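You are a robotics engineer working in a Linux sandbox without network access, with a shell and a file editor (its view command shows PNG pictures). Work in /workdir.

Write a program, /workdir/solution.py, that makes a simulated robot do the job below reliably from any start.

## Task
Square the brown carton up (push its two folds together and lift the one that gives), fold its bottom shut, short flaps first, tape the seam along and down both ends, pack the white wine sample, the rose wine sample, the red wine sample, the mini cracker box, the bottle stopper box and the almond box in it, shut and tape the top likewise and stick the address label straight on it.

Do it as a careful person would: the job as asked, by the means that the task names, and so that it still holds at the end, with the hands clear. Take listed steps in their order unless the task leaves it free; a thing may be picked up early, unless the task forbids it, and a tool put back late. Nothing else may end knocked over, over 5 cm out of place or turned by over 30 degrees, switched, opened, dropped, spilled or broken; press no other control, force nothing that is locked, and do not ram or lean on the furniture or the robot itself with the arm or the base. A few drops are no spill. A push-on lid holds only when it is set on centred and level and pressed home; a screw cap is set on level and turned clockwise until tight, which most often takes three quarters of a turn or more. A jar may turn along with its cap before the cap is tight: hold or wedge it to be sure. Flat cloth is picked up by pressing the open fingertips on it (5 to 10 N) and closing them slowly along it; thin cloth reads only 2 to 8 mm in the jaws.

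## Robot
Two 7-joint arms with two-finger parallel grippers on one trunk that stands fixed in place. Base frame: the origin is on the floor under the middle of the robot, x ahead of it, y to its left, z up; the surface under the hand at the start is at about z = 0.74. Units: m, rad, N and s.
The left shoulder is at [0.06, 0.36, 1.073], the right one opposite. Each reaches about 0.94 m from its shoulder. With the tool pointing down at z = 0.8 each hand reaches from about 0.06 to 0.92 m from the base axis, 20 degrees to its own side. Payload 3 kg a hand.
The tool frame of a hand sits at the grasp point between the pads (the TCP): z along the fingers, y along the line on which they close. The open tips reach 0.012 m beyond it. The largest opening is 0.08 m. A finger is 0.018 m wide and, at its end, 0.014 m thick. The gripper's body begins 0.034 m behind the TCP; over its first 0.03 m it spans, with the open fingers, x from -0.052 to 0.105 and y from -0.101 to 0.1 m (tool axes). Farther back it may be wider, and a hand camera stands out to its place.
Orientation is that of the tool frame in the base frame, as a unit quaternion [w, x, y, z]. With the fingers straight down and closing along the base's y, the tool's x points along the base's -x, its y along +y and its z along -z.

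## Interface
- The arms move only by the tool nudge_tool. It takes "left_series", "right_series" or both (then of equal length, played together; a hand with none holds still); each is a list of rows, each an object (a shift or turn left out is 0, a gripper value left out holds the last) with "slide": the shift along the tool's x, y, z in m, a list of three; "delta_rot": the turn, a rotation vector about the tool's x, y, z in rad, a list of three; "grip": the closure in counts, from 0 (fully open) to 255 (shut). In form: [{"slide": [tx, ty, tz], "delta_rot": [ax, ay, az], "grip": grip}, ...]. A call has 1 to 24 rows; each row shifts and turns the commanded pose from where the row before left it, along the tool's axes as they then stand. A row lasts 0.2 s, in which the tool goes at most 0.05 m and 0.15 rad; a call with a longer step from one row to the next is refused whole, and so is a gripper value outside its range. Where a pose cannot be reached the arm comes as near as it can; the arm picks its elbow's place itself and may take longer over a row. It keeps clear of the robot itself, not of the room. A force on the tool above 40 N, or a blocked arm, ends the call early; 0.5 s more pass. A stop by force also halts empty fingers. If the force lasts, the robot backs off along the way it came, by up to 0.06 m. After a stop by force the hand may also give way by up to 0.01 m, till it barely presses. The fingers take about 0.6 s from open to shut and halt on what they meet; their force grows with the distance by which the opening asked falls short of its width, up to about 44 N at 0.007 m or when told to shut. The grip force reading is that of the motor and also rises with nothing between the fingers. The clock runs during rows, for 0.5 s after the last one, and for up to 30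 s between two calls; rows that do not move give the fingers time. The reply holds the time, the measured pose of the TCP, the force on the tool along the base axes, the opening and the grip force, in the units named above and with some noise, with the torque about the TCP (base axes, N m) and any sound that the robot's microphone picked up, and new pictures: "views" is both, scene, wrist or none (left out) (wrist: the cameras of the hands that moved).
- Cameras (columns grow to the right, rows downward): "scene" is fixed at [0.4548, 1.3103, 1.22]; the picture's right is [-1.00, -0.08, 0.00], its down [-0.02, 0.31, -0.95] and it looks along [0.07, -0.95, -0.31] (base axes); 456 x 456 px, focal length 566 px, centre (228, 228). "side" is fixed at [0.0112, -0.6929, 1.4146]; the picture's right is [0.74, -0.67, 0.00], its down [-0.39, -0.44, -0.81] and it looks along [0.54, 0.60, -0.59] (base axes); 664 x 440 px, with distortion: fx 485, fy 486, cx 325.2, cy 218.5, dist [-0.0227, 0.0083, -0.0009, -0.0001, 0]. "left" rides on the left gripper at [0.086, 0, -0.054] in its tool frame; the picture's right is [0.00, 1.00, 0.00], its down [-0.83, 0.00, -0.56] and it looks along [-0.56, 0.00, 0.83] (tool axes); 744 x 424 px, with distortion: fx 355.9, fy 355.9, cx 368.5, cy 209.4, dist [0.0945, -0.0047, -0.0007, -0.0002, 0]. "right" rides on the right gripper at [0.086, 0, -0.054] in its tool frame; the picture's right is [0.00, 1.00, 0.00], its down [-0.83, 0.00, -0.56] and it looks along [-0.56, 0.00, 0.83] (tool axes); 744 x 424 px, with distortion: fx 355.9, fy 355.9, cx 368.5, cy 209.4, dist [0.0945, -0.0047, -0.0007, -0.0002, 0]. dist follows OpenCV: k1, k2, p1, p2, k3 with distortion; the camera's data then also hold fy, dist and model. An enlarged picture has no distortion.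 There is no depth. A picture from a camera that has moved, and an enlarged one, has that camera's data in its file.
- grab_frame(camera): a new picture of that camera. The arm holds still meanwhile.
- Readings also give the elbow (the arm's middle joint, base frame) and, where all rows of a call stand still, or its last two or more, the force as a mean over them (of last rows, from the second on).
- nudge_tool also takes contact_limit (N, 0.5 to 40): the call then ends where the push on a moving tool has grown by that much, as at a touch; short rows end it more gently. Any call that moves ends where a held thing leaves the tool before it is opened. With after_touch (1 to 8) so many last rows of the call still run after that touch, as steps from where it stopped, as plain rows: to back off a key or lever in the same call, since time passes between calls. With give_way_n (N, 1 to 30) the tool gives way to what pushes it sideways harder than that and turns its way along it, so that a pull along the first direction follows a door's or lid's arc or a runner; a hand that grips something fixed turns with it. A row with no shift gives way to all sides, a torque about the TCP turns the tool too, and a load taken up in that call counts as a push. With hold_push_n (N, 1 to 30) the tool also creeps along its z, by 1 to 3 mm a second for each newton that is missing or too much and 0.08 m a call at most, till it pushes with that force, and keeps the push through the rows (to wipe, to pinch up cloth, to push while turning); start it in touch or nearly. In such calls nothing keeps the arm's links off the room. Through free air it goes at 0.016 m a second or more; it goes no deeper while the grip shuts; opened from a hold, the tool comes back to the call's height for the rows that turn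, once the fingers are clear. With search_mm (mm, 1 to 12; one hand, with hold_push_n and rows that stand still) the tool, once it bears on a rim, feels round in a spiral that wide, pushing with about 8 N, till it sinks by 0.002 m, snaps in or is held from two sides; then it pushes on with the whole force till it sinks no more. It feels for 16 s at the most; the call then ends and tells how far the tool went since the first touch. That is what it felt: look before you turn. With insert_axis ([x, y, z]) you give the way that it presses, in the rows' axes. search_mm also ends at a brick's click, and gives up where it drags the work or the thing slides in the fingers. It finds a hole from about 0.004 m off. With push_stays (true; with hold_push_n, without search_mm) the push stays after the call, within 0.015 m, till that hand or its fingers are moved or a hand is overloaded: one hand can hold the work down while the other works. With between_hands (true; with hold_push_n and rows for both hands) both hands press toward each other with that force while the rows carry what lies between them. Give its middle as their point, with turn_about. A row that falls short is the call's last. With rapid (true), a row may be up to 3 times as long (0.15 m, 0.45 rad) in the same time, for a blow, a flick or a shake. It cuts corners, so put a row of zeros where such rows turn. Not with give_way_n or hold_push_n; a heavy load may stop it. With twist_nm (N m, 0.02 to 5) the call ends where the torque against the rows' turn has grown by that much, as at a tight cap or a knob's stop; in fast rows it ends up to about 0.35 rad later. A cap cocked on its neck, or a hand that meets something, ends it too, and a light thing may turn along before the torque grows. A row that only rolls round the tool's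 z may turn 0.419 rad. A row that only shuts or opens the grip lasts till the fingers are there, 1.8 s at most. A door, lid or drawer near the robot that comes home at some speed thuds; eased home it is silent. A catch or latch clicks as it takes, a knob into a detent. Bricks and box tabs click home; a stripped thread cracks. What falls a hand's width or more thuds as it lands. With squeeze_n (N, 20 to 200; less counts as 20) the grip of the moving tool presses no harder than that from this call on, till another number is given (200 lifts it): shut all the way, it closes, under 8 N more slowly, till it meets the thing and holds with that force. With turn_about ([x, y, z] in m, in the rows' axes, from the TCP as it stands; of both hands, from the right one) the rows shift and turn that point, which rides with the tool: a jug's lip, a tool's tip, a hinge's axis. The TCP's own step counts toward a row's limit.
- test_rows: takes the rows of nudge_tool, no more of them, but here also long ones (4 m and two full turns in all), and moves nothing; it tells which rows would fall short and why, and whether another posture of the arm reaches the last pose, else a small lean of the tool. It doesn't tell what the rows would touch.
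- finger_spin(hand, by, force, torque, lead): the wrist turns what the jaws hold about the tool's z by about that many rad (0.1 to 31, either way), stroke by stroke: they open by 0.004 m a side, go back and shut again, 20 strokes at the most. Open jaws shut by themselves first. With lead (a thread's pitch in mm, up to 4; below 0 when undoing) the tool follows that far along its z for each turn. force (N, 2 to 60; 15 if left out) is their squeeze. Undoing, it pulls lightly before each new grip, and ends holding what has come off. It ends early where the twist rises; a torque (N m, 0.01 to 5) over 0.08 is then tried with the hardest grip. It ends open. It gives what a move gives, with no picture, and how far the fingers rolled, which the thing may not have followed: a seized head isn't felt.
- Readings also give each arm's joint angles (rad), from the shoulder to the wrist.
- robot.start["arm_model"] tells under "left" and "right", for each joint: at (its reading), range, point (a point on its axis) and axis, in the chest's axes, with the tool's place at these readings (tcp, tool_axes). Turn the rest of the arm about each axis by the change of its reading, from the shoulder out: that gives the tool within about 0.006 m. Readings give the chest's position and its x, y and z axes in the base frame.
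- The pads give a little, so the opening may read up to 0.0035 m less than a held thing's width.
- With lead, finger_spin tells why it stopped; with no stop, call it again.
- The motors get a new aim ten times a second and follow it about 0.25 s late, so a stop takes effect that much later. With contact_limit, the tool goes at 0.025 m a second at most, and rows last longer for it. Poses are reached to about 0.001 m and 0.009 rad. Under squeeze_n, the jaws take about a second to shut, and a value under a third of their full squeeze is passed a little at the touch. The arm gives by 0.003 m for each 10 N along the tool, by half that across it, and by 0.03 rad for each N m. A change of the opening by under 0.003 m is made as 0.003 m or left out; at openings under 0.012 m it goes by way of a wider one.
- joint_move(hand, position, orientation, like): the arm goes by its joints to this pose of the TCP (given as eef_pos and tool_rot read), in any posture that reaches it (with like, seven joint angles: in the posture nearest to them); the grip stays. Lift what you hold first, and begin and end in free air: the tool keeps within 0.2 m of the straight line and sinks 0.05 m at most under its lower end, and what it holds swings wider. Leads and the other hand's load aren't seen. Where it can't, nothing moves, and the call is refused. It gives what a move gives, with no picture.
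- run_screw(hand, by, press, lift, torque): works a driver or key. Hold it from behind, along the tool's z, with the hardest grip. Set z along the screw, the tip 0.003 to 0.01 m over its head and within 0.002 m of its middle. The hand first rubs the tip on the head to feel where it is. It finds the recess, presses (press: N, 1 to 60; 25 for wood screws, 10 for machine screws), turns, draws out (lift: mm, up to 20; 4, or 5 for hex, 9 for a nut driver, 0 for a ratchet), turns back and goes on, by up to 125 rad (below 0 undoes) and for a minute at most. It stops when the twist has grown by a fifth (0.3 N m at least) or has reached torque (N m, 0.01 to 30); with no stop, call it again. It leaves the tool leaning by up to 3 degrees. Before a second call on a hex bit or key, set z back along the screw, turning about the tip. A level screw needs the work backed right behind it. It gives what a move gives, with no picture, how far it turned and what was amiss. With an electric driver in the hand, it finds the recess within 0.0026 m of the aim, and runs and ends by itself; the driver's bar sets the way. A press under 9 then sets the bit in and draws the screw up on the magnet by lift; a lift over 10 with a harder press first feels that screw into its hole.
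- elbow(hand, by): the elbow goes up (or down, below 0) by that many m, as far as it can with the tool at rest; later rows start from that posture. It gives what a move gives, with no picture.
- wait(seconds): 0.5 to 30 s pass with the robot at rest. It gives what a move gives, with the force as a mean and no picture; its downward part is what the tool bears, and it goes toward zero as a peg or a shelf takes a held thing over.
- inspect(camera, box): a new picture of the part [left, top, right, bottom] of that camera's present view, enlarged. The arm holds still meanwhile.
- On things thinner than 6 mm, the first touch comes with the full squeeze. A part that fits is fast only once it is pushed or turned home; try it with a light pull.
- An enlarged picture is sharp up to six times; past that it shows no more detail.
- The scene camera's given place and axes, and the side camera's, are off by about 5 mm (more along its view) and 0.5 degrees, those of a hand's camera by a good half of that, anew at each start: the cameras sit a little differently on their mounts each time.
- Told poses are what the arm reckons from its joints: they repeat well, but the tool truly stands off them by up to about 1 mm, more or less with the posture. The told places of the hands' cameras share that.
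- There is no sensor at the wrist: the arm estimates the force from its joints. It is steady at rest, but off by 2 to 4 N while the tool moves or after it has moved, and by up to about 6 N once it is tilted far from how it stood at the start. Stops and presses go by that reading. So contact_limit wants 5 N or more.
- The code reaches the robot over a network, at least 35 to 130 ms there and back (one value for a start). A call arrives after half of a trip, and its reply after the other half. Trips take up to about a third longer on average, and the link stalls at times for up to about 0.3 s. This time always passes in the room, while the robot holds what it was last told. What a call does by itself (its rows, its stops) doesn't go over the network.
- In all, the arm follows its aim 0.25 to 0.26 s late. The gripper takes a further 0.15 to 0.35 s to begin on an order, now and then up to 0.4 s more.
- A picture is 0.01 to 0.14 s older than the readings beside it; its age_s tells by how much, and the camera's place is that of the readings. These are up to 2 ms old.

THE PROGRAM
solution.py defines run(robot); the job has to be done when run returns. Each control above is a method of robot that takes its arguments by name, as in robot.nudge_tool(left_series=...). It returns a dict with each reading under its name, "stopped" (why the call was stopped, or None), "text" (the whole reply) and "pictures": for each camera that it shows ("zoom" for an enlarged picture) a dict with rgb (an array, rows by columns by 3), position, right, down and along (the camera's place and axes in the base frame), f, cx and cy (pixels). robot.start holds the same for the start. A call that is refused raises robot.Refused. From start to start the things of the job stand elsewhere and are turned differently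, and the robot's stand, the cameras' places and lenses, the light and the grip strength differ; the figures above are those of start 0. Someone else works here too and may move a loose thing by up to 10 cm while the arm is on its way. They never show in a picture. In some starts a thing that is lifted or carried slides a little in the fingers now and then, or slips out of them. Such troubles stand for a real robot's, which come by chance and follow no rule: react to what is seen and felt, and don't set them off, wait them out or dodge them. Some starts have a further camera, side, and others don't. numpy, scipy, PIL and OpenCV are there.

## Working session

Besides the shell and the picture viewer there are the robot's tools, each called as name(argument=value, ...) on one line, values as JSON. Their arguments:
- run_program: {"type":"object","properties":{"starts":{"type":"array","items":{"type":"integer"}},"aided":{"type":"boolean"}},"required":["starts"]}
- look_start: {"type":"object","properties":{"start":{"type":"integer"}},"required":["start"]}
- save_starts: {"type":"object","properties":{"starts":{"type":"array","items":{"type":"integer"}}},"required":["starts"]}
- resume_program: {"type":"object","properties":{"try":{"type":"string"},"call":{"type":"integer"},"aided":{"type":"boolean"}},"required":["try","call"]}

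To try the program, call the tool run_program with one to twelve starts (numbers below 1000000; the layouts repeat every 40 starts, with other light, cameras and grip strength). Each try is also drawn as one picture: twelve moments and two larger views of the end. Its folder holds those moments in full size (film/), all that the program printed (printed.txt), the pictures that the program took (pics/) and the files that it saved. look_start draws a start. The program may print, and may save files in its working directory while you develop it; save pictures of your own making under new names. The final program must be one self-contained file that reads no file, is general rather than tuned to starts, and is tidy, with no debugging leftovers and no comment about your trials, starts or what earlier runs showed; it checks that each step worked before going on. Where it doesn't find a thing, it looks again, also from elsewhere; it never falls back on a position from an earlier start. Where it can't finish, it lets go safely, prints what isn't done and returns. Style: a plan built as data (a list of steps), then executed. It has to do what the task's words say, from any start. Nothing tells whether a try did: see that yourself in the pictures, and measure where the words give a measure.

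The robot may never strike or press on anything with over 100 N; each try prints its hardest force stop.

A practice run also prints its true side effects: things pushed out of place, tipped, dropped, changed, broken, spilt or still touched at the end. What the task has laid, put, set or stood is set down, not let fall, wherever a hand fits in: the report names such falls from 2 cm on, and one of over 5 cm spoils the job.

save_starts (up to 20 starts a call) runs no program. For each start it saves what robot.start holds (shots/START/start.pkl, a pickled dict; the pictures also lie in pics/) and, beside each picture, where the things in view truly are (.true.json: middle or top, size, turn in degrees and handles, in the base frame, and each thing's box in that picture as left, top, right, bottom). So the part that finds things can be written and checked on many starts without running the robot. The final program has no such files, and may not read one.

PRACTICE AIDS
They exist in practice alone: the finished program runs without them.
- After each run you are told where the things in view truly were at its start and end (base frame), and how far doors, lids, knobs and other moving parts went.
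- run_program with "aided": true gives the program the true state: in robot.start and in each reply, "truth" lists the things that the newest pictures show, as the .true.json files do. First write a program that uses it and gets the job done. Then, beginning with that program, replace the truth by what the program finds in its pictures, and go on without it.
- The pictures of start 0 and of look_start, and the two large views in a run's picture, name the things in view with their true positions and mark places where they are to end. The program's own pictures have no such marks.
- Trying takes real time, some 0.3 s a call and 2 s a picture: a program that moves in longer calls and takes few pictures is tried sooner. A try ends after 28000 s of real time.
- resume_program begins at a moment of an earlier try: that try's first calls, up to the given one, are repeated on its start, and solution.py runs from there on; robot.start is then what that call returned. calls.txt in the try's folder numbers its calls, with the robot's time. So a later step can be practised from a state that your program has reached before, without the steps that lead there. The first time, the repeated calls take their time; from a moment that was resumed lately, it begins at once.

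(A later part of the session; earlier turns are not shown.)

```bash
cd /workdir && cat src/a_geometry.py src/b_arm.py src/c_rig.py
```

```text
"""Square up a flat carton, tape its bottom, pack six things, tape its top and label it."""
import math
from contextlib import suppress
from dataclasses import dataclass, field, replace
from functools import cache

import cv2
import numpy as np
from scipy.ndimage import correlate1d, minimum_filter1d
from scipy.optimize import least_squares
from scipy.spatial.transform import Rotation

LEFT, RIGHT = "left", "right"
HANDS = (LEFT, RIGHT)
OTHER = {LEFT: RIGHT, RIGHT: LEFT}
SIDE = {LEFT: 1.0, RIGHT: -1.0}
AHEAD, ACROSS, UP = np.eye(3)
TABLE = 0.74


class Trouble(Exception):
    """A step did not do what it should."""


class Unseen(Trouble):
    """A thing was not found from anywhere."""


# ---------------------------------------------------------------- geometry
# Angles are in degrees unless a name says otherwise. A pose is (position, rotation matrix).

def vec(*values):
    return np.array(values, float)


def unit(v):
    return v / (np.linalg.norm(v, axis=-1, keepdims=True) + 1e-12)


def sin(degrees):
    return math.sin(math.radians(degrees))


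def cos(degrees):
    return math.cos(math.radians(degrees))


def heading(degrees):
    return vec(cos(degrees), sin(degrees), 0)


def bearing(v):
    return math.degrees(math.atan2(v[1], v[0]))


def wrap(degrees, period=360):
    return (degrees + period / 2) % period - period / 2


def at_height(p, z):
    return vec(p[0], p[1], z)


def turn(axis, degrees):
    return Rotation.from_rotvec(unit(axis) * math.radians(degrees)).as_matrix()


def from_rotvec(v):
    return Rotation.from_rotvec(v).as_matrix()


def to_rotvec(matrix):
    return Rotation.from_matrix(matrix).as_rotvec()


def aimed(fingers, camera):
    """The tool's rotation with the fingers along one direction and the camera toward another."""
    z = unit(fingers)
    x = unit(camera - z * (camera @ z))
    return np.column_stack([x, np.cross(z, x), z])


def leaning(toward, degrees, camera):
    """The tool pointing down, its wrist leaning toward a level direction."""
    return aimed(-UP * cos(degrees) - toward * sin(degrees), camera)


def moved(pose, shift):
    return pose[0] + shift, pose[1]


def between(a, b, share):
    return a[0] + (b[0] - a[0]) * share, a[1] @ from_rotvec(to_rotvec(a[1].T @ b[1]) * share)


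def apart(a, b):
    """The distance (m) and the angle (rad) between two poses."""
    return np.linalg.norm(a[0] - b[0]), np.linalg.norm(to_rotvec(a[1].T @ b[1]))


def span(first, last, step):
    """Values after the first up to the last, at most a step apart."""
    return np.linspace(first, last, max(1, math.ceil(abs(last - first) / step - 1e-9)) + 1)[1:]


def grid(*lines):
    """All combinations of some lists of values, one in each row."""
    return np.stack(np.meshgrid(*lines), -1).reshape(-1, len(lines)).astype(float)

# ---------------------------------------------------------------- arm kinematics

class Arm:
    """The kinematics of one arm, worked out for many postures at once."""

    def __init__(self, start, hand):
        model = start["arm_model"][hand]
        origin, axes = np.array(start["chest position"]), np.array(start["chest axes"]).T
        self.side = SIDE[hand]
        self.zero = np.array(model["at"])
        self.low, self.high = np.array(model["range"]).T
        self.points = np.array(model["point"]) @ axes.T + origin
        self.axes = np.array([unit(axes @ axis) for axis in model["axis"]])
        self.tcp = axes @ model["tcp"] + origin
        self.tool = axes @ np.array(model["tool_axes"]).T
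        self.cross = np.array([np.cross(axis, -np.eye(3)) for axis in self.axes])
        low = vec(-1.6, -1.2, -1.8, 0.6, -2.4, 0.2, self.low[6])
        high = vec(1.6, 1.4, 1.8, 2.8, 2.4, 2.6, self.high[6])
        self.seeds = np.random.default_rng(0).uniform(low, high, (120, 7))

    def chain(self, q):
        """The tool's positions and rotations, and each joint's point and axis."""
        rotation, offset = np.tile(np.eye(3), (len(q), 1, 1)), np.zeros((len(q), 3))
        points, axes = [], []
        for i, k in enumerate(self.cross):
            point = rotation @ self.points[i] + offset
            points.append(point)
            axes.append(rotation @ self.axes[i])
            angle = (q[:, i] - self.zero[i])[:, None, None]
            rotation = rotation @ (np.eye(3) + np.sin(angle) * k + (1 - np.cos(angle)) * (k @ k))
            offset = point - rotation @ self.points[i]
        return rotation @ self.tcp + offset, rotation @ self.tool, np.stack(points, 1), np.stack(axes, 1)

    def play(self, q):
        return np.minimum(q - self.low, self.high - q)

    def solve(self, q, pose, rounds):
        """Postures near q that reach the pose, easing off the joint limits, and what each misses it by."""
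        for _ in range(rounds):
            p, rotation, points, axes = self.chain(q)
            error = np.hstack([pose[0] - p, 0.3 * to_rotvec(pose[1] @ rotation.transpose(0, 2, 1))])
            jacobian = np.concatenate([np.cross(axes, p[:, None] - points), 0.3 * axes], 2)
            damping = 1e-4 + 0.3 * (error ** 2).sum(1)
            square = jacobian.transpose(0, 2, 1) @ jacobian + damping[:, None, None] * np.eye(6)
            ease = 0.2 * np.sign(self.low + self.high - 2 * q) * np.maximum(0, 0.4 - self.play(q))
            rest = error - np.einsum("nji,nj->ni", jacobian, ease)
            step = ease + (jacobian @ np.linalg.solve(square, rest[..., None]))[..., 0]
            q = np.clip(q + step, self.low, self.high)
        return q, np.linalg.norm(error, axis=1)

    def balls(self, q):
        """The middles of balls that fill the forearm from the elbow on, the wrist's housing and the hand."""
        p, rotation, points, axes = self.chain(q)
        elbow, wrist = points[:, 3], points[:, 5]
        forearm = [elbow + (wrist - elbow) * share for share in np.linspace(0, 1, 6)]
        hand = [p - rotation[:, :, 2] * back for back in (0.24, 0.17, 0.1)]
        return np.stack(forearm + [wrist + 0.085 * axes[:, 5]] + hand, 1)

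    def comfort(self, q, miss, others):
        """Above zero for postures that reach with play at the joints and keep off the table and the other arm."""
        balls = self.balls(q)[:, :7]
        elbow = balls[:, 0]
        cramped = (np.maximum(0, 1.05 - elbow[:, 2]) * 4 + np.maximum(0, 0.16 - self.side * elbow[:, 1]) * 3
                   + np.maximum(0, -0.12 - elbow[:, 0]) * 3 + np.maximum(0, TABLE + 0.125 - balls[..., 2].min(1)) * 6)
        if others is not None:
            cramped += np.maximum(0, 0.19 - np.linalg.norm(balls[:, :6, None] - others, axis=3).min((1, 2))) * 6
        return np.minimum(self.play(q).min(1), 0.45) - cramped - 100 * np.maximum(0, miss - 0.001)

    def plan(self, way, now=None, others=None):
        """The best posture in which to begin a way of poses, and its least comfort along the way."""
        q, miss = self.solve(self.seeds if now is None else np.vstack([now, self.seeds]), way[0], 30)
        score = self.comfort(q, miss, others)
        kept = np.argsort(-score)[:40]
        first, q, score = q[kept], q[kept], score[kept]
        for a, b in zip(way, way[1:]):
            distance, angle = apart(a, b)
            for share in span(0, 1, 1 / max(1, distance / 0.08, angle / 0.3)):
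                q, miss = self.solve(q, between(a, b, share), 5)
                score = np.minimum(score, self.comfort(q, miss, others))
        effort = 0.02 * np.abs(first[:, [0, 2, 4]]).sum(1)
        if now is not None:
            effort += 0.02 * np.abs(first - now).sum(1)
        best = np.argmax(score - effort)
        return first[best], score[best]


# ---------------------------------------------------------------- moving the robot

TIP = 0.012
OPEN = 0.08
FREE = 1.06
REST = {hand: (vec(0.42, 0.46 * SIDE[hand], 1.14), aimed(-UP, -AHEAD)) for hand in HANDS}


def rising(hand, pose, z):
    """Two poses that lead up to a height: straight up, and then a little nearer if the arm is far out."""
    inward = at_height(vec(0.06, 0.36 * SIDE[hand], 0) - pose[0], 0)
    nearer = unit(inward) * np.interp(np.linalg.norm(inward), [0.7, 0.78], [0, 0.05])
    return [moved(pose, 0.56 * (z - pose[0][2]) * UP), moved(pose, (z - pose[0][2]) * UP + nearer)]


class Rig:
    """The robot's controls, with poses in the base frame."""

    def __init__(self, robot):
        self.robot = robot
        self.reading = robot.start
        self.arms = {hand: Arm(robot.start, hand) for hand in HANDS}
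        self.aim = {hand: self.pose(hand) for hand in HANDS}

    def pose(self, hand):
        w, x, y, z = self.reading[hand + "_tool_rot"]
        return np.array(self.reading[hand + "_eef_pos"]), Rotation.from_quat([x, y, z, w]).as_matrix()

    def force(self, hand):
        return np.array(self.reading[hand + "_contact_force"])

    def width(self, hand):
        return self.reading[hand + "_grip_width"]

    def holds(self, hand, width):
        return self.reading[hand + "_gripper_force"] > 0.9 and abs(self.width(hand) - width) < 0.008

    def joints(self, hand):
        return np.array(self.reading[hand + "_joint angles"])

    def call(self, control, **arguments):
        self.reading = getattr(self.robot, control)(**arguments)
        if self.reading["stopped"]:
            self.aim = {hand: self.pose(hand) for hand in HANDS}
        return self.reading["stopped"]

    def wait(self, seconds):
        self.call("wait", seconds=seconds)

    def grip(self, openings, squeeze=None):
        """Opens or shuts hands, given as {hand: opening}; a squeeze holds until the next one is given."""
        rows = {hand + "_series": [{"grip": round(255 * (1 - opening / OPEN))}] for hand, opening in openings.items()}
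        self.call("nudge_tool", **rows, **({"squeeze_n": squeeze} if squeeze else {}))

    def stations(self, ways, pace, swing):
        """The ways cut into rows, each a {hand: pose}."""
        rows, here = [], {hand: self.aim[hand] for hand in ways}
        for poses in zip(*ways.values()):
            there = dict(zip(ways, poses))
            steps = [apart(here[hand], there[hand]) for hand in ways]
            count = max(1, *(max(distance / pace, angle / swing) for distance, angle in steps))
            rows += [{hand: between(here[hand], there[hand], share) for hand in ways}
                     for share in span(0, 1, 1 / count)]
            here = there
        return rows

    def follow(self, ways, pace=0.045, swing=0.14, gently=False, pressing=False, touch=None, **options):
        """Takes the hands along {hand: poses} together. With touch (N), tells whether they met something."""
        if touch:
            options["contact_limit"] = touch
        rows = self.stations(ways, pace, swing)
        size = 20 if gently else 24
        for first in range(0, len(rows), size):
            part = rows[first:first + size]
            if gently:
                part = self.eased(part)
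            series = {hand + "_series": self.series(hand, [row[hand] for row in part]) for hand in ways}
            stopped = self.call("nudge_tool", **series, **options)
            if stopped and touch and "as much as was asked" in stopped:
                return True
            if stopped:
                raise Trouble(stopped)
            for hand in ways:
                distance, angle = apart(self.pose(hand), self.aim[hand])
                short = distance > 0.016 or angle > 0.07
                if short or not (pressing or touch):
                    self.aim[hand] = self.pose(hand)
                if short:
                    raise Trouble(f"the {hand} hand fell short by {distance:.3f} m and {angle:.2f} rad")
        return False

    def eased(self, rows):
        """The rows with the first and the last cut up, for a soft start and stop."""
        def part(a, b, share):
            return {hand: between(a[hand], b[hand], share) for hand in b}

        if len(rows) == 1:
            rows = [part(self.aim, rows[0], 0.5), rows[0]]
        return ([part(self.aim, rows[0], share) for share in (0.15, 0.5)] + rows[:-1]
                + [part(rows[-2], rows[-1], share) for share in (0.5, 0.85)] + rows[-1:])

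    def series(self, hand, poses):
        rows = []
        for p, rotation in poses:
            p0, rotation0 = self.aim[hand]
            rows.append({"slide": (rotation0.T @ (p - p0)).tolist(),
                         "delta_rot": to_rotvec(rotation0.T @ rotation).tolist()})
            self.aim[hand] = p, rotation
        return rows

    def move(self, hand, *poses, **options):
        return self.follow({hand: poses}, **options)

    def shift(self, hand, *shifts, **options):
        """Moves a hand by one shift after another."""
        return self.move(hand, *(moved(self.aim[hand], shift) for shift in np.cumsum(shifts, 0)), **options)

    def rise(self, hand, z):
        """Lifts a hand to a height, if it is lower."""
        if self.aim[hand][0][2] < z - 0.005:
            self.move(hand, *rising(hand, self.aim[hand], z))

    def swing(self, hand, pose, *then):
        """Goes through free air by the joints, into a posture that suits the poses that come next."""
        if not self.swung(hand, [pose, *then]):
            self.swung(hand, [REST[hand]])
            if not self.swung(hand, [pose, *then]):
                self.move(hand, pose)

    def swung(self, hand, way):
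        other = self.arms[OTHER[hand]].balls(self.joints(OTHER[hand])[None])[0]
        posture, comfort = self.arms[hand].plan(way, self.joints(hand), other)
        if comfort < 0.15: log('  COMFORT', hand, '%.2f' % comfort)  # dev
        x, y, z, w = Rotation.from_matrix(way[0][1]).as_quat().tolist()
        try:
            stopped = self.call("joint_move", hand=hand, position=way[0][0].tolist(), orientation=[w, x, y, z],
                                like=posture.tolist())
        except self.robot.Refused:
            log('  REFUSED', hand, way[0][0], sys.exc_info()[1])  # dev
            return False
        self.aim[hand] = self.pose(hand)
        if stopped:
            raise Trouble(stopped)
        return True

    def rest(self, *hands):
        for hand in hands:
            if sum(apart(self.aim[hand], REST[hand])) > 0.03:
                self.rise(hand, FREE)
                self.swing(hand, REST[hand])

    def comfort(self, hand, way):
        return self.arms[hand].plan(way)[1]
```

```bash
cd /workdir && cat src/d_things.py src/e_views.py
```

```text
# ---------------------------------------------------------------- the things of the job

@dataclass(frozen=True, eq=False)
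class Shape:
    """A thing as it lies: its paint, the faces that bear it, and blocks (least and most corner) that it fills.

    The yaws are those at which it is looked for. A hand takes it at the grip, across the width that it has there.
    """
    paint: tuple
    faces: np.ndarray
    blocks: tuple
    yaws: range = range(0, 180, 10)
    grip: np.ndarray = None
    width: float = 0.0

    @property
    def size(self):
        return np.ptp(np.reshape(self.blocks, (-1, 3)), axis=0)


@dataclass
class Place:
    """Where a thing is: its middle and the bearing of its length."""
    middle: np.ndarray
    yaw: float
    shape: Shape = None

    @property
    def along(self):
        return heading(self.yaw)

    @property
    def across(self):
        return heading(self.yaw + 90)

    @property
    def axes(self):
        return np.column_stack([self.along, self.across, UP])

    def at(self, along=0.0, across=0.0, up=0.0):
        return self.middle + self.axes @ (along, across, up)

    def outer(self, points):
        """Points given in the thing's own axes, in the base frame."""
        return points @ self.axes.T + self.middle

    def inner(self, points):
        return (points - self.middle) @ self.axes


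def block_faces(least, most):
    """The top and the sides of a block."""
    (x0, y0, z0), (x1, y1, z1) = least, most
    foot, top = (np.array([(x0, y0, z), (x1, y0, z), (x1, y1, z), (x0, y1, z)]) for z in (z0, z1))
    sides = np.stack([foot, np.roll(foot, 1, 0), np.roll(top, 1, 0), top], 1)
    return np.concatenate([[top], sides]) if z1 > z0 else top[None]


def disc_faces(middle, radius):
    return np.array([[middle + radius * heading(a + b) for b in (0, 20, 180, 200)] for a in range(0, 180, 20)])


def lying(paint, *size):
    """The shapes of a small box: on its broad side, on its narrow side and on its end."""
    def shape(length, width, height):
        block = (-length / 2, -width / 2, 0.001), (length / 2, width / 2, height)
        return Shape(paint, block_faces(*block), (block,), grip=(height - 0.003) * UP, width=width)

    a, b, c = size
    return [shape(*sides) for sides in dict.fromkeys([(a, b, c), (a, c, b), (b, c, a)])]


def gun_shape(side):
    """The tape gun with the roll's red core up (side 1) or down (side -1)."""
    handle = (-0.152, -0.018 * side - 0.0105, 0.015), (-0.023, -0.018 * side + 0.0105, 0.042)
    roll = (-0.018, 0.009 * side - 0.054, 0), (0.09, 0.009 * side + 0.054, 0.058)
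    nose = (0.09, -0.035 * side - 0.028, 0), (0.154, -0.035 * side + 0.028, 0.056)
    faces = np.concatenate([block_faces(*handle), disc_faces(vec(0.036, 0.009 * side, 0.054), 0.036)])
    return Shape((ANY, (0.5, 9), (-0.05, 0.35)), faces, (handle, roll, nose), range(0, 360, 5),
                 GRIP * (1, side, 1), 0.022)


LENGTH, WIDTH, DEPTH, FLAP = 0.241, 0.172, 0.101, 0.086
BOTTOM_UP, UPRIGHT = TABLE + DEPTH + FLAP, TABLE + DEPTH + 0.002
GRIP = vec(-0.036, -0.018, 0.043)
ROLLER = vec(0.141, -0.0505, 0.029)
ROLLER_RADIUS = 0.012
IN_HAND = np.diag([-1.0, 1.0, -1.0])

# A colour is the range of each tone, measured from the table's own. A paint is one colour or several.
ANY = (-9, 9)
CARD = (-1.2, 0.7), (0.11, 0.36), (0.19, 0.52)
PAPER = (0.22, 9), (-0.08, 0.15), (-0.05, 0.25)
CREAM = (0.05, 9), (-0.04, 0.2), (0.03, 0.3)
BLACK = (-9, -0.4), (-0.12, 0.17), (-0.07, 0.5)
GOLD = ANY, (-0.05, 0.16), (0.15, 0.7)
GLARE = (0.42, 9), (-0.08, 0.15), (-0.07, 0.25)

GUN, FRAIL = "tape gun", "mini cracker box"
TABLE_TOP = (-0.4, -0.68, 0), (0.4, 0.68, 0)
BLANK = (-0.2035, -0.1368, 0.009), (0.2035, 0.1368, 0.009)
SHAPES = {
    "table": [Shape(((-0.55, 0.5), (-0.05, 0.05), (-0.06, 0.06)), block_faces(*TABLE_TOP), (TABLE_TOP,), range(-30, 31, 3))],
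    "carton": [Shape(CARD, block_faces(*BLANK), (((-0.205, -0.137, 0), (0.205, 0.137, 0.013)),), range(0, 180, 4))],
    GUN: [gun_shape(1), gun_shape(-1)],
    "leaflet": [Shape((CREAM, CARD),
                      np.array([[(x, -0.21, 0), (x, 0.21, 0), (0.092, 0.21, 0.195), (0.092, -0.21, 0.195)] for x in (0, 0.185)]),
                      tuple(((0.47 * z, -0.212, 0), (0.195, 0.212, z + 0.025)) for z in np.arange(0, 0.25, 0.04)),
                      range(-40, 41, 4))],
    "label": [Shape(PAPER, block_faces((-0.0575, -0.0385, 0.075), (0.0575, 0.0385, 0.075)),
                    (((-0.034, -0.06, 0), (0.086, 0.06, 0.075)), ((-0.057, -0.038, 0.07), (0, 0.038, 0.075))),
                    range(-80, 81, 10))],
    FRAIL: lying((ANY, (0, 0.33), (0.55, 9)), 0.085, 0.042, 0.034),
    "white wine sample": lying((ANY, (-9, -0.13), (0.05, 9)), 0.1, 0.036, 0.036),
    "red wine sample": lying(((-9, 0), (0.4, 9), (-0.25, 0.1)), 0.1, 0.036, 0.036),
    "rose wine sample": lying(((-0.35, 9), (0.2, 0.55), (-0.17, 0.08)), 0.1, 0.036, 0.036),
    "almond box": lying((ANY, (-9, -0.04), (-9, -0.1)), 0.068, 0.042, 0.03),
    "bottle stopper box": lying((BLACK, GOLD, GLARE), 0.072, 0.032, 0.032),
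}


def box_at(middle, yaw, hinges):
    """The standing box. Its middle is at the height of the upper flaps' hinges; its block leaves it a little play."""
    return Place(at_height(middle, hinges), yaw, Shape(CARD, None, (((-0.133, -0.098, -0.19), (0.133, 0.098, 0.095)),)))


@dataclass(frozen=True)
class Item:
    """A thing to pack: where along the box and how high the hand lets go, and how far from the middle it is shoved."""
    name: str
    along: float
    height: float
    shove: float


ITEMS = [
    Item("white wine sample", 0.0245, 0.796, 0.062),
    Item("rose wine sample", -0.0255, 0.785, 0.062),
    Item("red wine sample", 0.0245, 0.796, 0.043),
    Item(FRAIL, -0.0255, 0.787, 0.038),
    Item("bottle stopper box", 0.002, 0.781, 0),
    Item("almond box", 0.0, 0.795, 0),
]
MOVABLE = [GUN] + [item.name for item in ITEMS]


# ---------------------------------------------------------------- room
# What moves is filled with balls, each a row of x, y, z and radius.

HAND_BALLS = np.array(
    [(0, y, z, 0.023) for y in np.linspace(-0.082, 0.082, 9) for z in (-0.057, -0.09)]
    + [(0.0845, 0, -0.054, 0.02), (0.05, 0, -0.085, 0.015), (-0.036, 0, -0.052, 0.018), (0, -0.065, -0.118, 0.025)]
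    + [(0, 0, z, 0.046) for z in (-0.13, -0.17, -0.21, -0.25)])


def finger_balls(opening):
    return np.array([(0, side * (opening / 2 + out), z, 0.009) for side in (1, -1)
                     for out, z in ((0.007, 0.003), (0.009, -0.01), (0.013, -0.022), (0.017, -0.034))])


def carried(balls, *poses):
    """Balls given in the tool's axes, at each of the tool's poses."""
    return np.vstack([np.column_stack([balls[:, :3] @ rotation.T + p, balls[:, 3]]) for p, rotation in poses])


def hand_balls(opening, *poses):
    return carried(np.vstack([HAND_BALLS, finger_balls(opening)]), *poses)


@cache
def block_balls(least, most, step=0.025):
    """Points that fill a block."""
    return grid(*(np.append(first, span(first, last, step)) for first, last in zip(least, most)), 0)


def place_balls(place):
    return carried(np.vstack([block_balls(*block) for block in place.shape.blocks]), (place.middle, place.axes))


@dataclass
class Stage:
    """What a part of the job takes: ways of the hands, each as (hand, opening, poses), and balls for what they move."""
    ways: list
    loads: list = ()

    def balls(self):
        return np.vstack([*self.loads, *(hand_balls(opening, *poses) for _, opening, poses in self.ways)])

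    def comfort(self, rig, needed=0.0):
        """The least comfort of the arms, or the first that is less than needed."""
        least = np.inf
        for hand, _, poses in self.ways:
            least = min(least, rig.comfort(hand, poses))
            if least < needed:
                break
        return least


def room(balls, places):
    """The least gap between balls and things, 0.05 at most, and below zero where they cut into each other."""
    gap = 0.05
    for place in places:
        near = balls[np.hypot(balls[:, 0] - place.middle[0], balls[:, 1] - place.middle[1]) < place.shape.size.max() + 0.06]
        points = place.inner(near[:, :3])
        for least, most in place.shape.blocks:
            x, y, z = np.maximum(least - points, points - most).T
            outside = np.sqrt(np.maximum(x, 0) ** 2 + np.maximum(y, 0) ** 2 + np.maximum(z, 0) ** 2)
            gap = (outside + np.minimum(np.maximum(np.maximum(x, y), z), 0) - near[:, 3]).min(initial=gap)
    return gap


def covered(points, place, margin):
    """Which points lie over or under a thing, or within a margin of that."""
    flat = place.inner(points)[..., :2]
    return np.any([np.maximum(least[:2] - flat, flat - most[:2]).max(-1) < margin
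                   for least, most in place.shape.blocks], 0)


# ---------------------------------------------------------------- pictures
# A thing is known by its paint and its faces, which are flat and have four corners each.

def tones(rgb):
    """Lightness, red against green and green against blue, all as logarithms."""
    r, g, b = np.moveaxis(np.log(rgb.astype(np.float32) + 12), -1, 0)
    return np.stack([(r + g + b) / 3, r - g, g - b], -1)


def likeness(colours, paint):
    """From 0 to 1, how well tones lie in the ranges of any of a paint's colours."""
    depths = [(np.minimum(colours - least, most - colours) / np.float32([0.4, 0.06, 0.06])).min(-1)
              for least, most in np.float32(paint).reshape(-1, 3, 2).transpose(0, 2, 1)]
    return np.clip(np.max(depths, 0) + 0.5, 0, 1)


def sampled(image, pixels):
    """An image's values at a table of pixels, zero outside of it."""
    return cv2.remap(image, pixels.astype(np.float32), None, cv2.INTER_LINEAR)


@dataclass
class Camera:
    """What is learnt of a hand's camera: how it is shifted and turned on its mount, and the table's tones in it."""
    error: np.ndarray = field(default_factory=lambda: np.zeros(6))
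    table: np.ndarray = field(default_factory=lambda: np.zeros(3, np.float32))


class View:
    """A picture from a hand's camera."""

    def __init__(self, camera, picture):
        self.camera, self.picture = camera, picture
        self.tones = tones(cv2.GaussianBlur(picture["rgb"], (0, 0), 0.7))
        self.clear = np.ones(self.tones.shape[:2], np.float32)
        self.told = np.column_stack([picture[axis] for axis in ("right", "down", "along")])

    @property
    def position(self):
        return self.picture["position"] + self.told @ self.camera.error[:3]

    @property
    def axes(self):
        return self.told @ cv2.Rodrigues(self.camera.error[3:])[0]

    def pixels(self, points):
        local = (points - self.position) @ self.axes
        x, y = np.moveaxis(np.clip(local[..., :2] / np.maximum(local[..., 2:], 1e-3), -2, 2), -1, 0)
        k1, k2, p1, p2, k3 = self.picture.get("dist", np.zeros(5))
        square = np.minimum(x * x + y * y, 2)
        stretch = 1 + square * (k1 + square * (k2 + square * k3))
        u = x * stretch + 2 * p1 * x * y + p2 * (square + 2 * x * x)
        v = y * stretch + 2 * p2 * x * y + p1 * (square + 2 * y * y)
        f = self.picture["f"]
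        return np.stack([self.picture["cx"] + f * u, self.picture["cy"] + self.picture.get("fy", f) * v], -1)

    def colours(self, points):
        """The tones, less the table's, at a table of points, and how clearly each is seen."""
        pixels = self.pixels(points)
        return sampled(self.tones, pixels) - self.camera.table, sampled(self.clear, pixels)

    def hide(self, balls):
        """Marks what balls cover as not to be looked at."""
        middles, radii = balls[:, :3], balls[:, 3]
        depths = (middles - self.position) @ self.axes[:, 2]
        ranges = np.linalg.norm(middles - self.position, axis=1)
        for pixel, depth, reach, radius in zip(self.pixels(middles), depths, ranges, radii):
            if depth > 0.45 * reach > radius / 2:
                size = self.picture["f"] * (radius + 0.005) * reach / depth ** 2
                cv2.circle(self.clear, np.round(pixel).astype(int).tolist(), round(size), 0, -1)

    def planes(self, faces):
        """For each edge of the faces, the normal of the plane through it and the camera."""
        corners = faces - self.position
        return unit(np.cross(corners, np.roll(corners, -1, 1))).reshape(-1, 3)

    def outline(self, faces):
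        """Points on the faces' common outline: their edges, their places from the camera, and the way outward."""
        corners, planes = faces - self.position, self.planes(faces)
        first, second = corners.reshape(-1, 3), np.roll(corners, -1, 1).reshape(-1, 3)
        counts = np.clip(np.linalg.norm(unit(second) - unit(first), axis=1) / 0.012, 1, 20).astype(int)
        edges = np.repeat(np.arange(len(counts)), counts)
        shares = np.concatenate([(np.arange(count) + 0.5) / count for count in counts])
        points = first[edges] + (second - first)[edges] * shares[:, None]
        outward = planes * -np.sign((planes * np.repeat(corners.mean(1), 4, 0)).sum(1, keepdims=True))
        beside = (unit(points) + 0.001 * outward[edges]) @ outward.T
        free = ~(beside.reshape(len(points), -1, 4) < 0).all(2).any(1)
        return edges[free], points[free], outward[edges[free]]

    def borders(self, faces, paint, reach):
        """Where paint ends near the faces' outline: edges, rays in the camera's axes, and how sharply (0 to 1)."""
        edges, points, outward = self.outline(faces)
        ranges = np.linalg.norm(points, axis=1, keepdims=True)
        offsets = ranges * 0.002 * np.arange(-1, 1.001, 1 / min(45, 7 + round(2500 * reach)))
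        offsets *= offsets.shape[1] // 2
        colours, clear = self.colours(self.position + points[:, None] + offsets[..., None] * outward[:, None])
        drop = correlate1d(likeness(colours, paint), vec(1, 1, 1, 1, 0, -1, -1, -1, -1) / 4)
        contrast = np.linalg.norm(correlate1d(colours, vec(1, 0, -1), 1), axis=2)
        score = np.maximum(drop, 0) * contrast * np.exp(-0.5 * (offsets / reach) ** 2) * (minimum_filter1d(clear, 9) == 1)
        rows, best = np.arange(len(score)), score[:, 1:-1].argmax(1) + 1
        before, peak, after = (score[rows, best + i] for i in (-1, 0, 1))
        nudge = np.clip((after - before) / (4 * peak - 2 * before - 2 * after + 1e-9), -0.5, 0.5)
        found = points + outward * (offsets[rows, best] + 0.002 * ranges[:, 0] * nudge)[:, None]
        sharpness = np.clip(drop[rows, best] * 2, 0, 1) * np.clip(peak / 0.03, 0, 1)
        seen = minimum_filter1d(clear, 13)[:, offsets.shape[1] // 2] == 1
        return edges[seen], found[seen] @ self.axes, sharpness[seen]


@dataclass
class Guess:
    """A thing's faces as they depend on some values, and how far off the values may be.

    After a fit, "seen" counts the points of its outline in the pictures, and "match" is the share that lie on borders.
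    """
    paint: tuple
    faces: object
    values: np.ndarray
    spread: np.ndarray
    seen: int = 0
    match: float = 0.0


def fit(views, guesses, reaches=(0.012, 0.006, 0.003), cameras=()):
    """Moves the guesses, and any cameras on their mounts, till the outlines lie on the borders in the views."""
    slots = [(guess, "values") for guess in guesses] + [(camera, "error") for camera in cameras]
    first = [getattr(*slot) for slot in slots]
    spread = np.concatenate([guess.spread for guess in guesses] + [np.repeat([0.003, 0.005], 3)] * len(cameras))
    cuts = np.cumsum([len(values) for values in first])[:-1]

    def gaps(guess, borders):
        faces = guess.faces(guess.values)
        return np.concatenate([(view.planes(faces)[edges] @ view.axes * rays).sum(1)
                               for view, (edges, rays, _) in zip(views, borders)])

    def misfit(steps, reach):
        for slot, values, change in zip(slots, first, np.split(steps * spread, cuts)):
            setattr(*slot, values + change)
        off = np.concatenate(list(map(gaps, guesses, found))) / (reach / 3)
        return np.append(np.sign(off) * np.sqrt(np.concatenate(weights) * np.log1p(off ** 2)), steps)

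    steps = np.zeros(len(spread))
    for reach in reaches:
        found = [[view.borders(guess.faces(guess.values), guess.paint, reach) for view in views] for guess in guesses]
        weights = [np.concatenate([sharpness for _, _, sharpness in borders]) for borders in found]
        steps = least_squares(misfit, steps, args=(reach,), ftol=1e-3, max_nfev=8).x
        misfit(steps, reach)
    for guess, borders, weight in zip(guesses, found, weights):
        guess.seen = len(weight)
        guess.match = weight @ (np.abs(gaps(guess, borders)) < reaches[-1]) / max(guess.seen, 1)


class Chart:
    """A level grid over the table, with how much the views show a paint, or something else, at each point."""

    def __init__(self, views, paint, level, cell):
        x, y = np.meshgrid(np.arange(0.1, 1.4, cell), np.arange(-0.95, 0.95, cell))
        self.cell, self.points = cell, np.stack([x, y, np.full_like(x, level)], -1)
        seen = [view.colours(self.points) for view in views]
        count = sum(clear for _, clear in seen)
        self.painted = sum(likeness(colours, paint) * clear for colours, clear in seen) / (count + 0.1)
        self.bare = (count + 0.05) / (count + 0.1) - self.painted

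    def search(self, faces, yaws):
        """Score, middle and yaw at which the faces, seen from above, best cover the paint and leave none around."""
        half = math.ceil(np.linalg.norm(faces[..., :2], axis=2).max() / self.cell) + 6
        best = -np.inf, None, None
        for yaw in yaws:
            inside = np.zeros((2 * half + 1, 2 * half + 1), np.float32)
            for face in (faces @ turn(UP, yaw).T)[..., :2] / self.cell + half:
                cv2.fillConvexPoly(inside, np.round(face).astype(np.int32), 1)
            around = cv2.dilate(inside, cv2.getStructuringElement(cv2.MORPH_ELLIPSE, (11, 11))) - inside
            score = sum(cv2.filter2D(layer, -1, part / part.sum(), borderType=cv2.BORDER_CONSTANT)
                        for layer, part in ((self.painted, inside), (self.bare, around))) - 1
            if score.max() > best[0]:
                best = score.max(), at_height(self.points.reshape(-1, 3)[score.argmax()], TABLE), yaw
        return best
```

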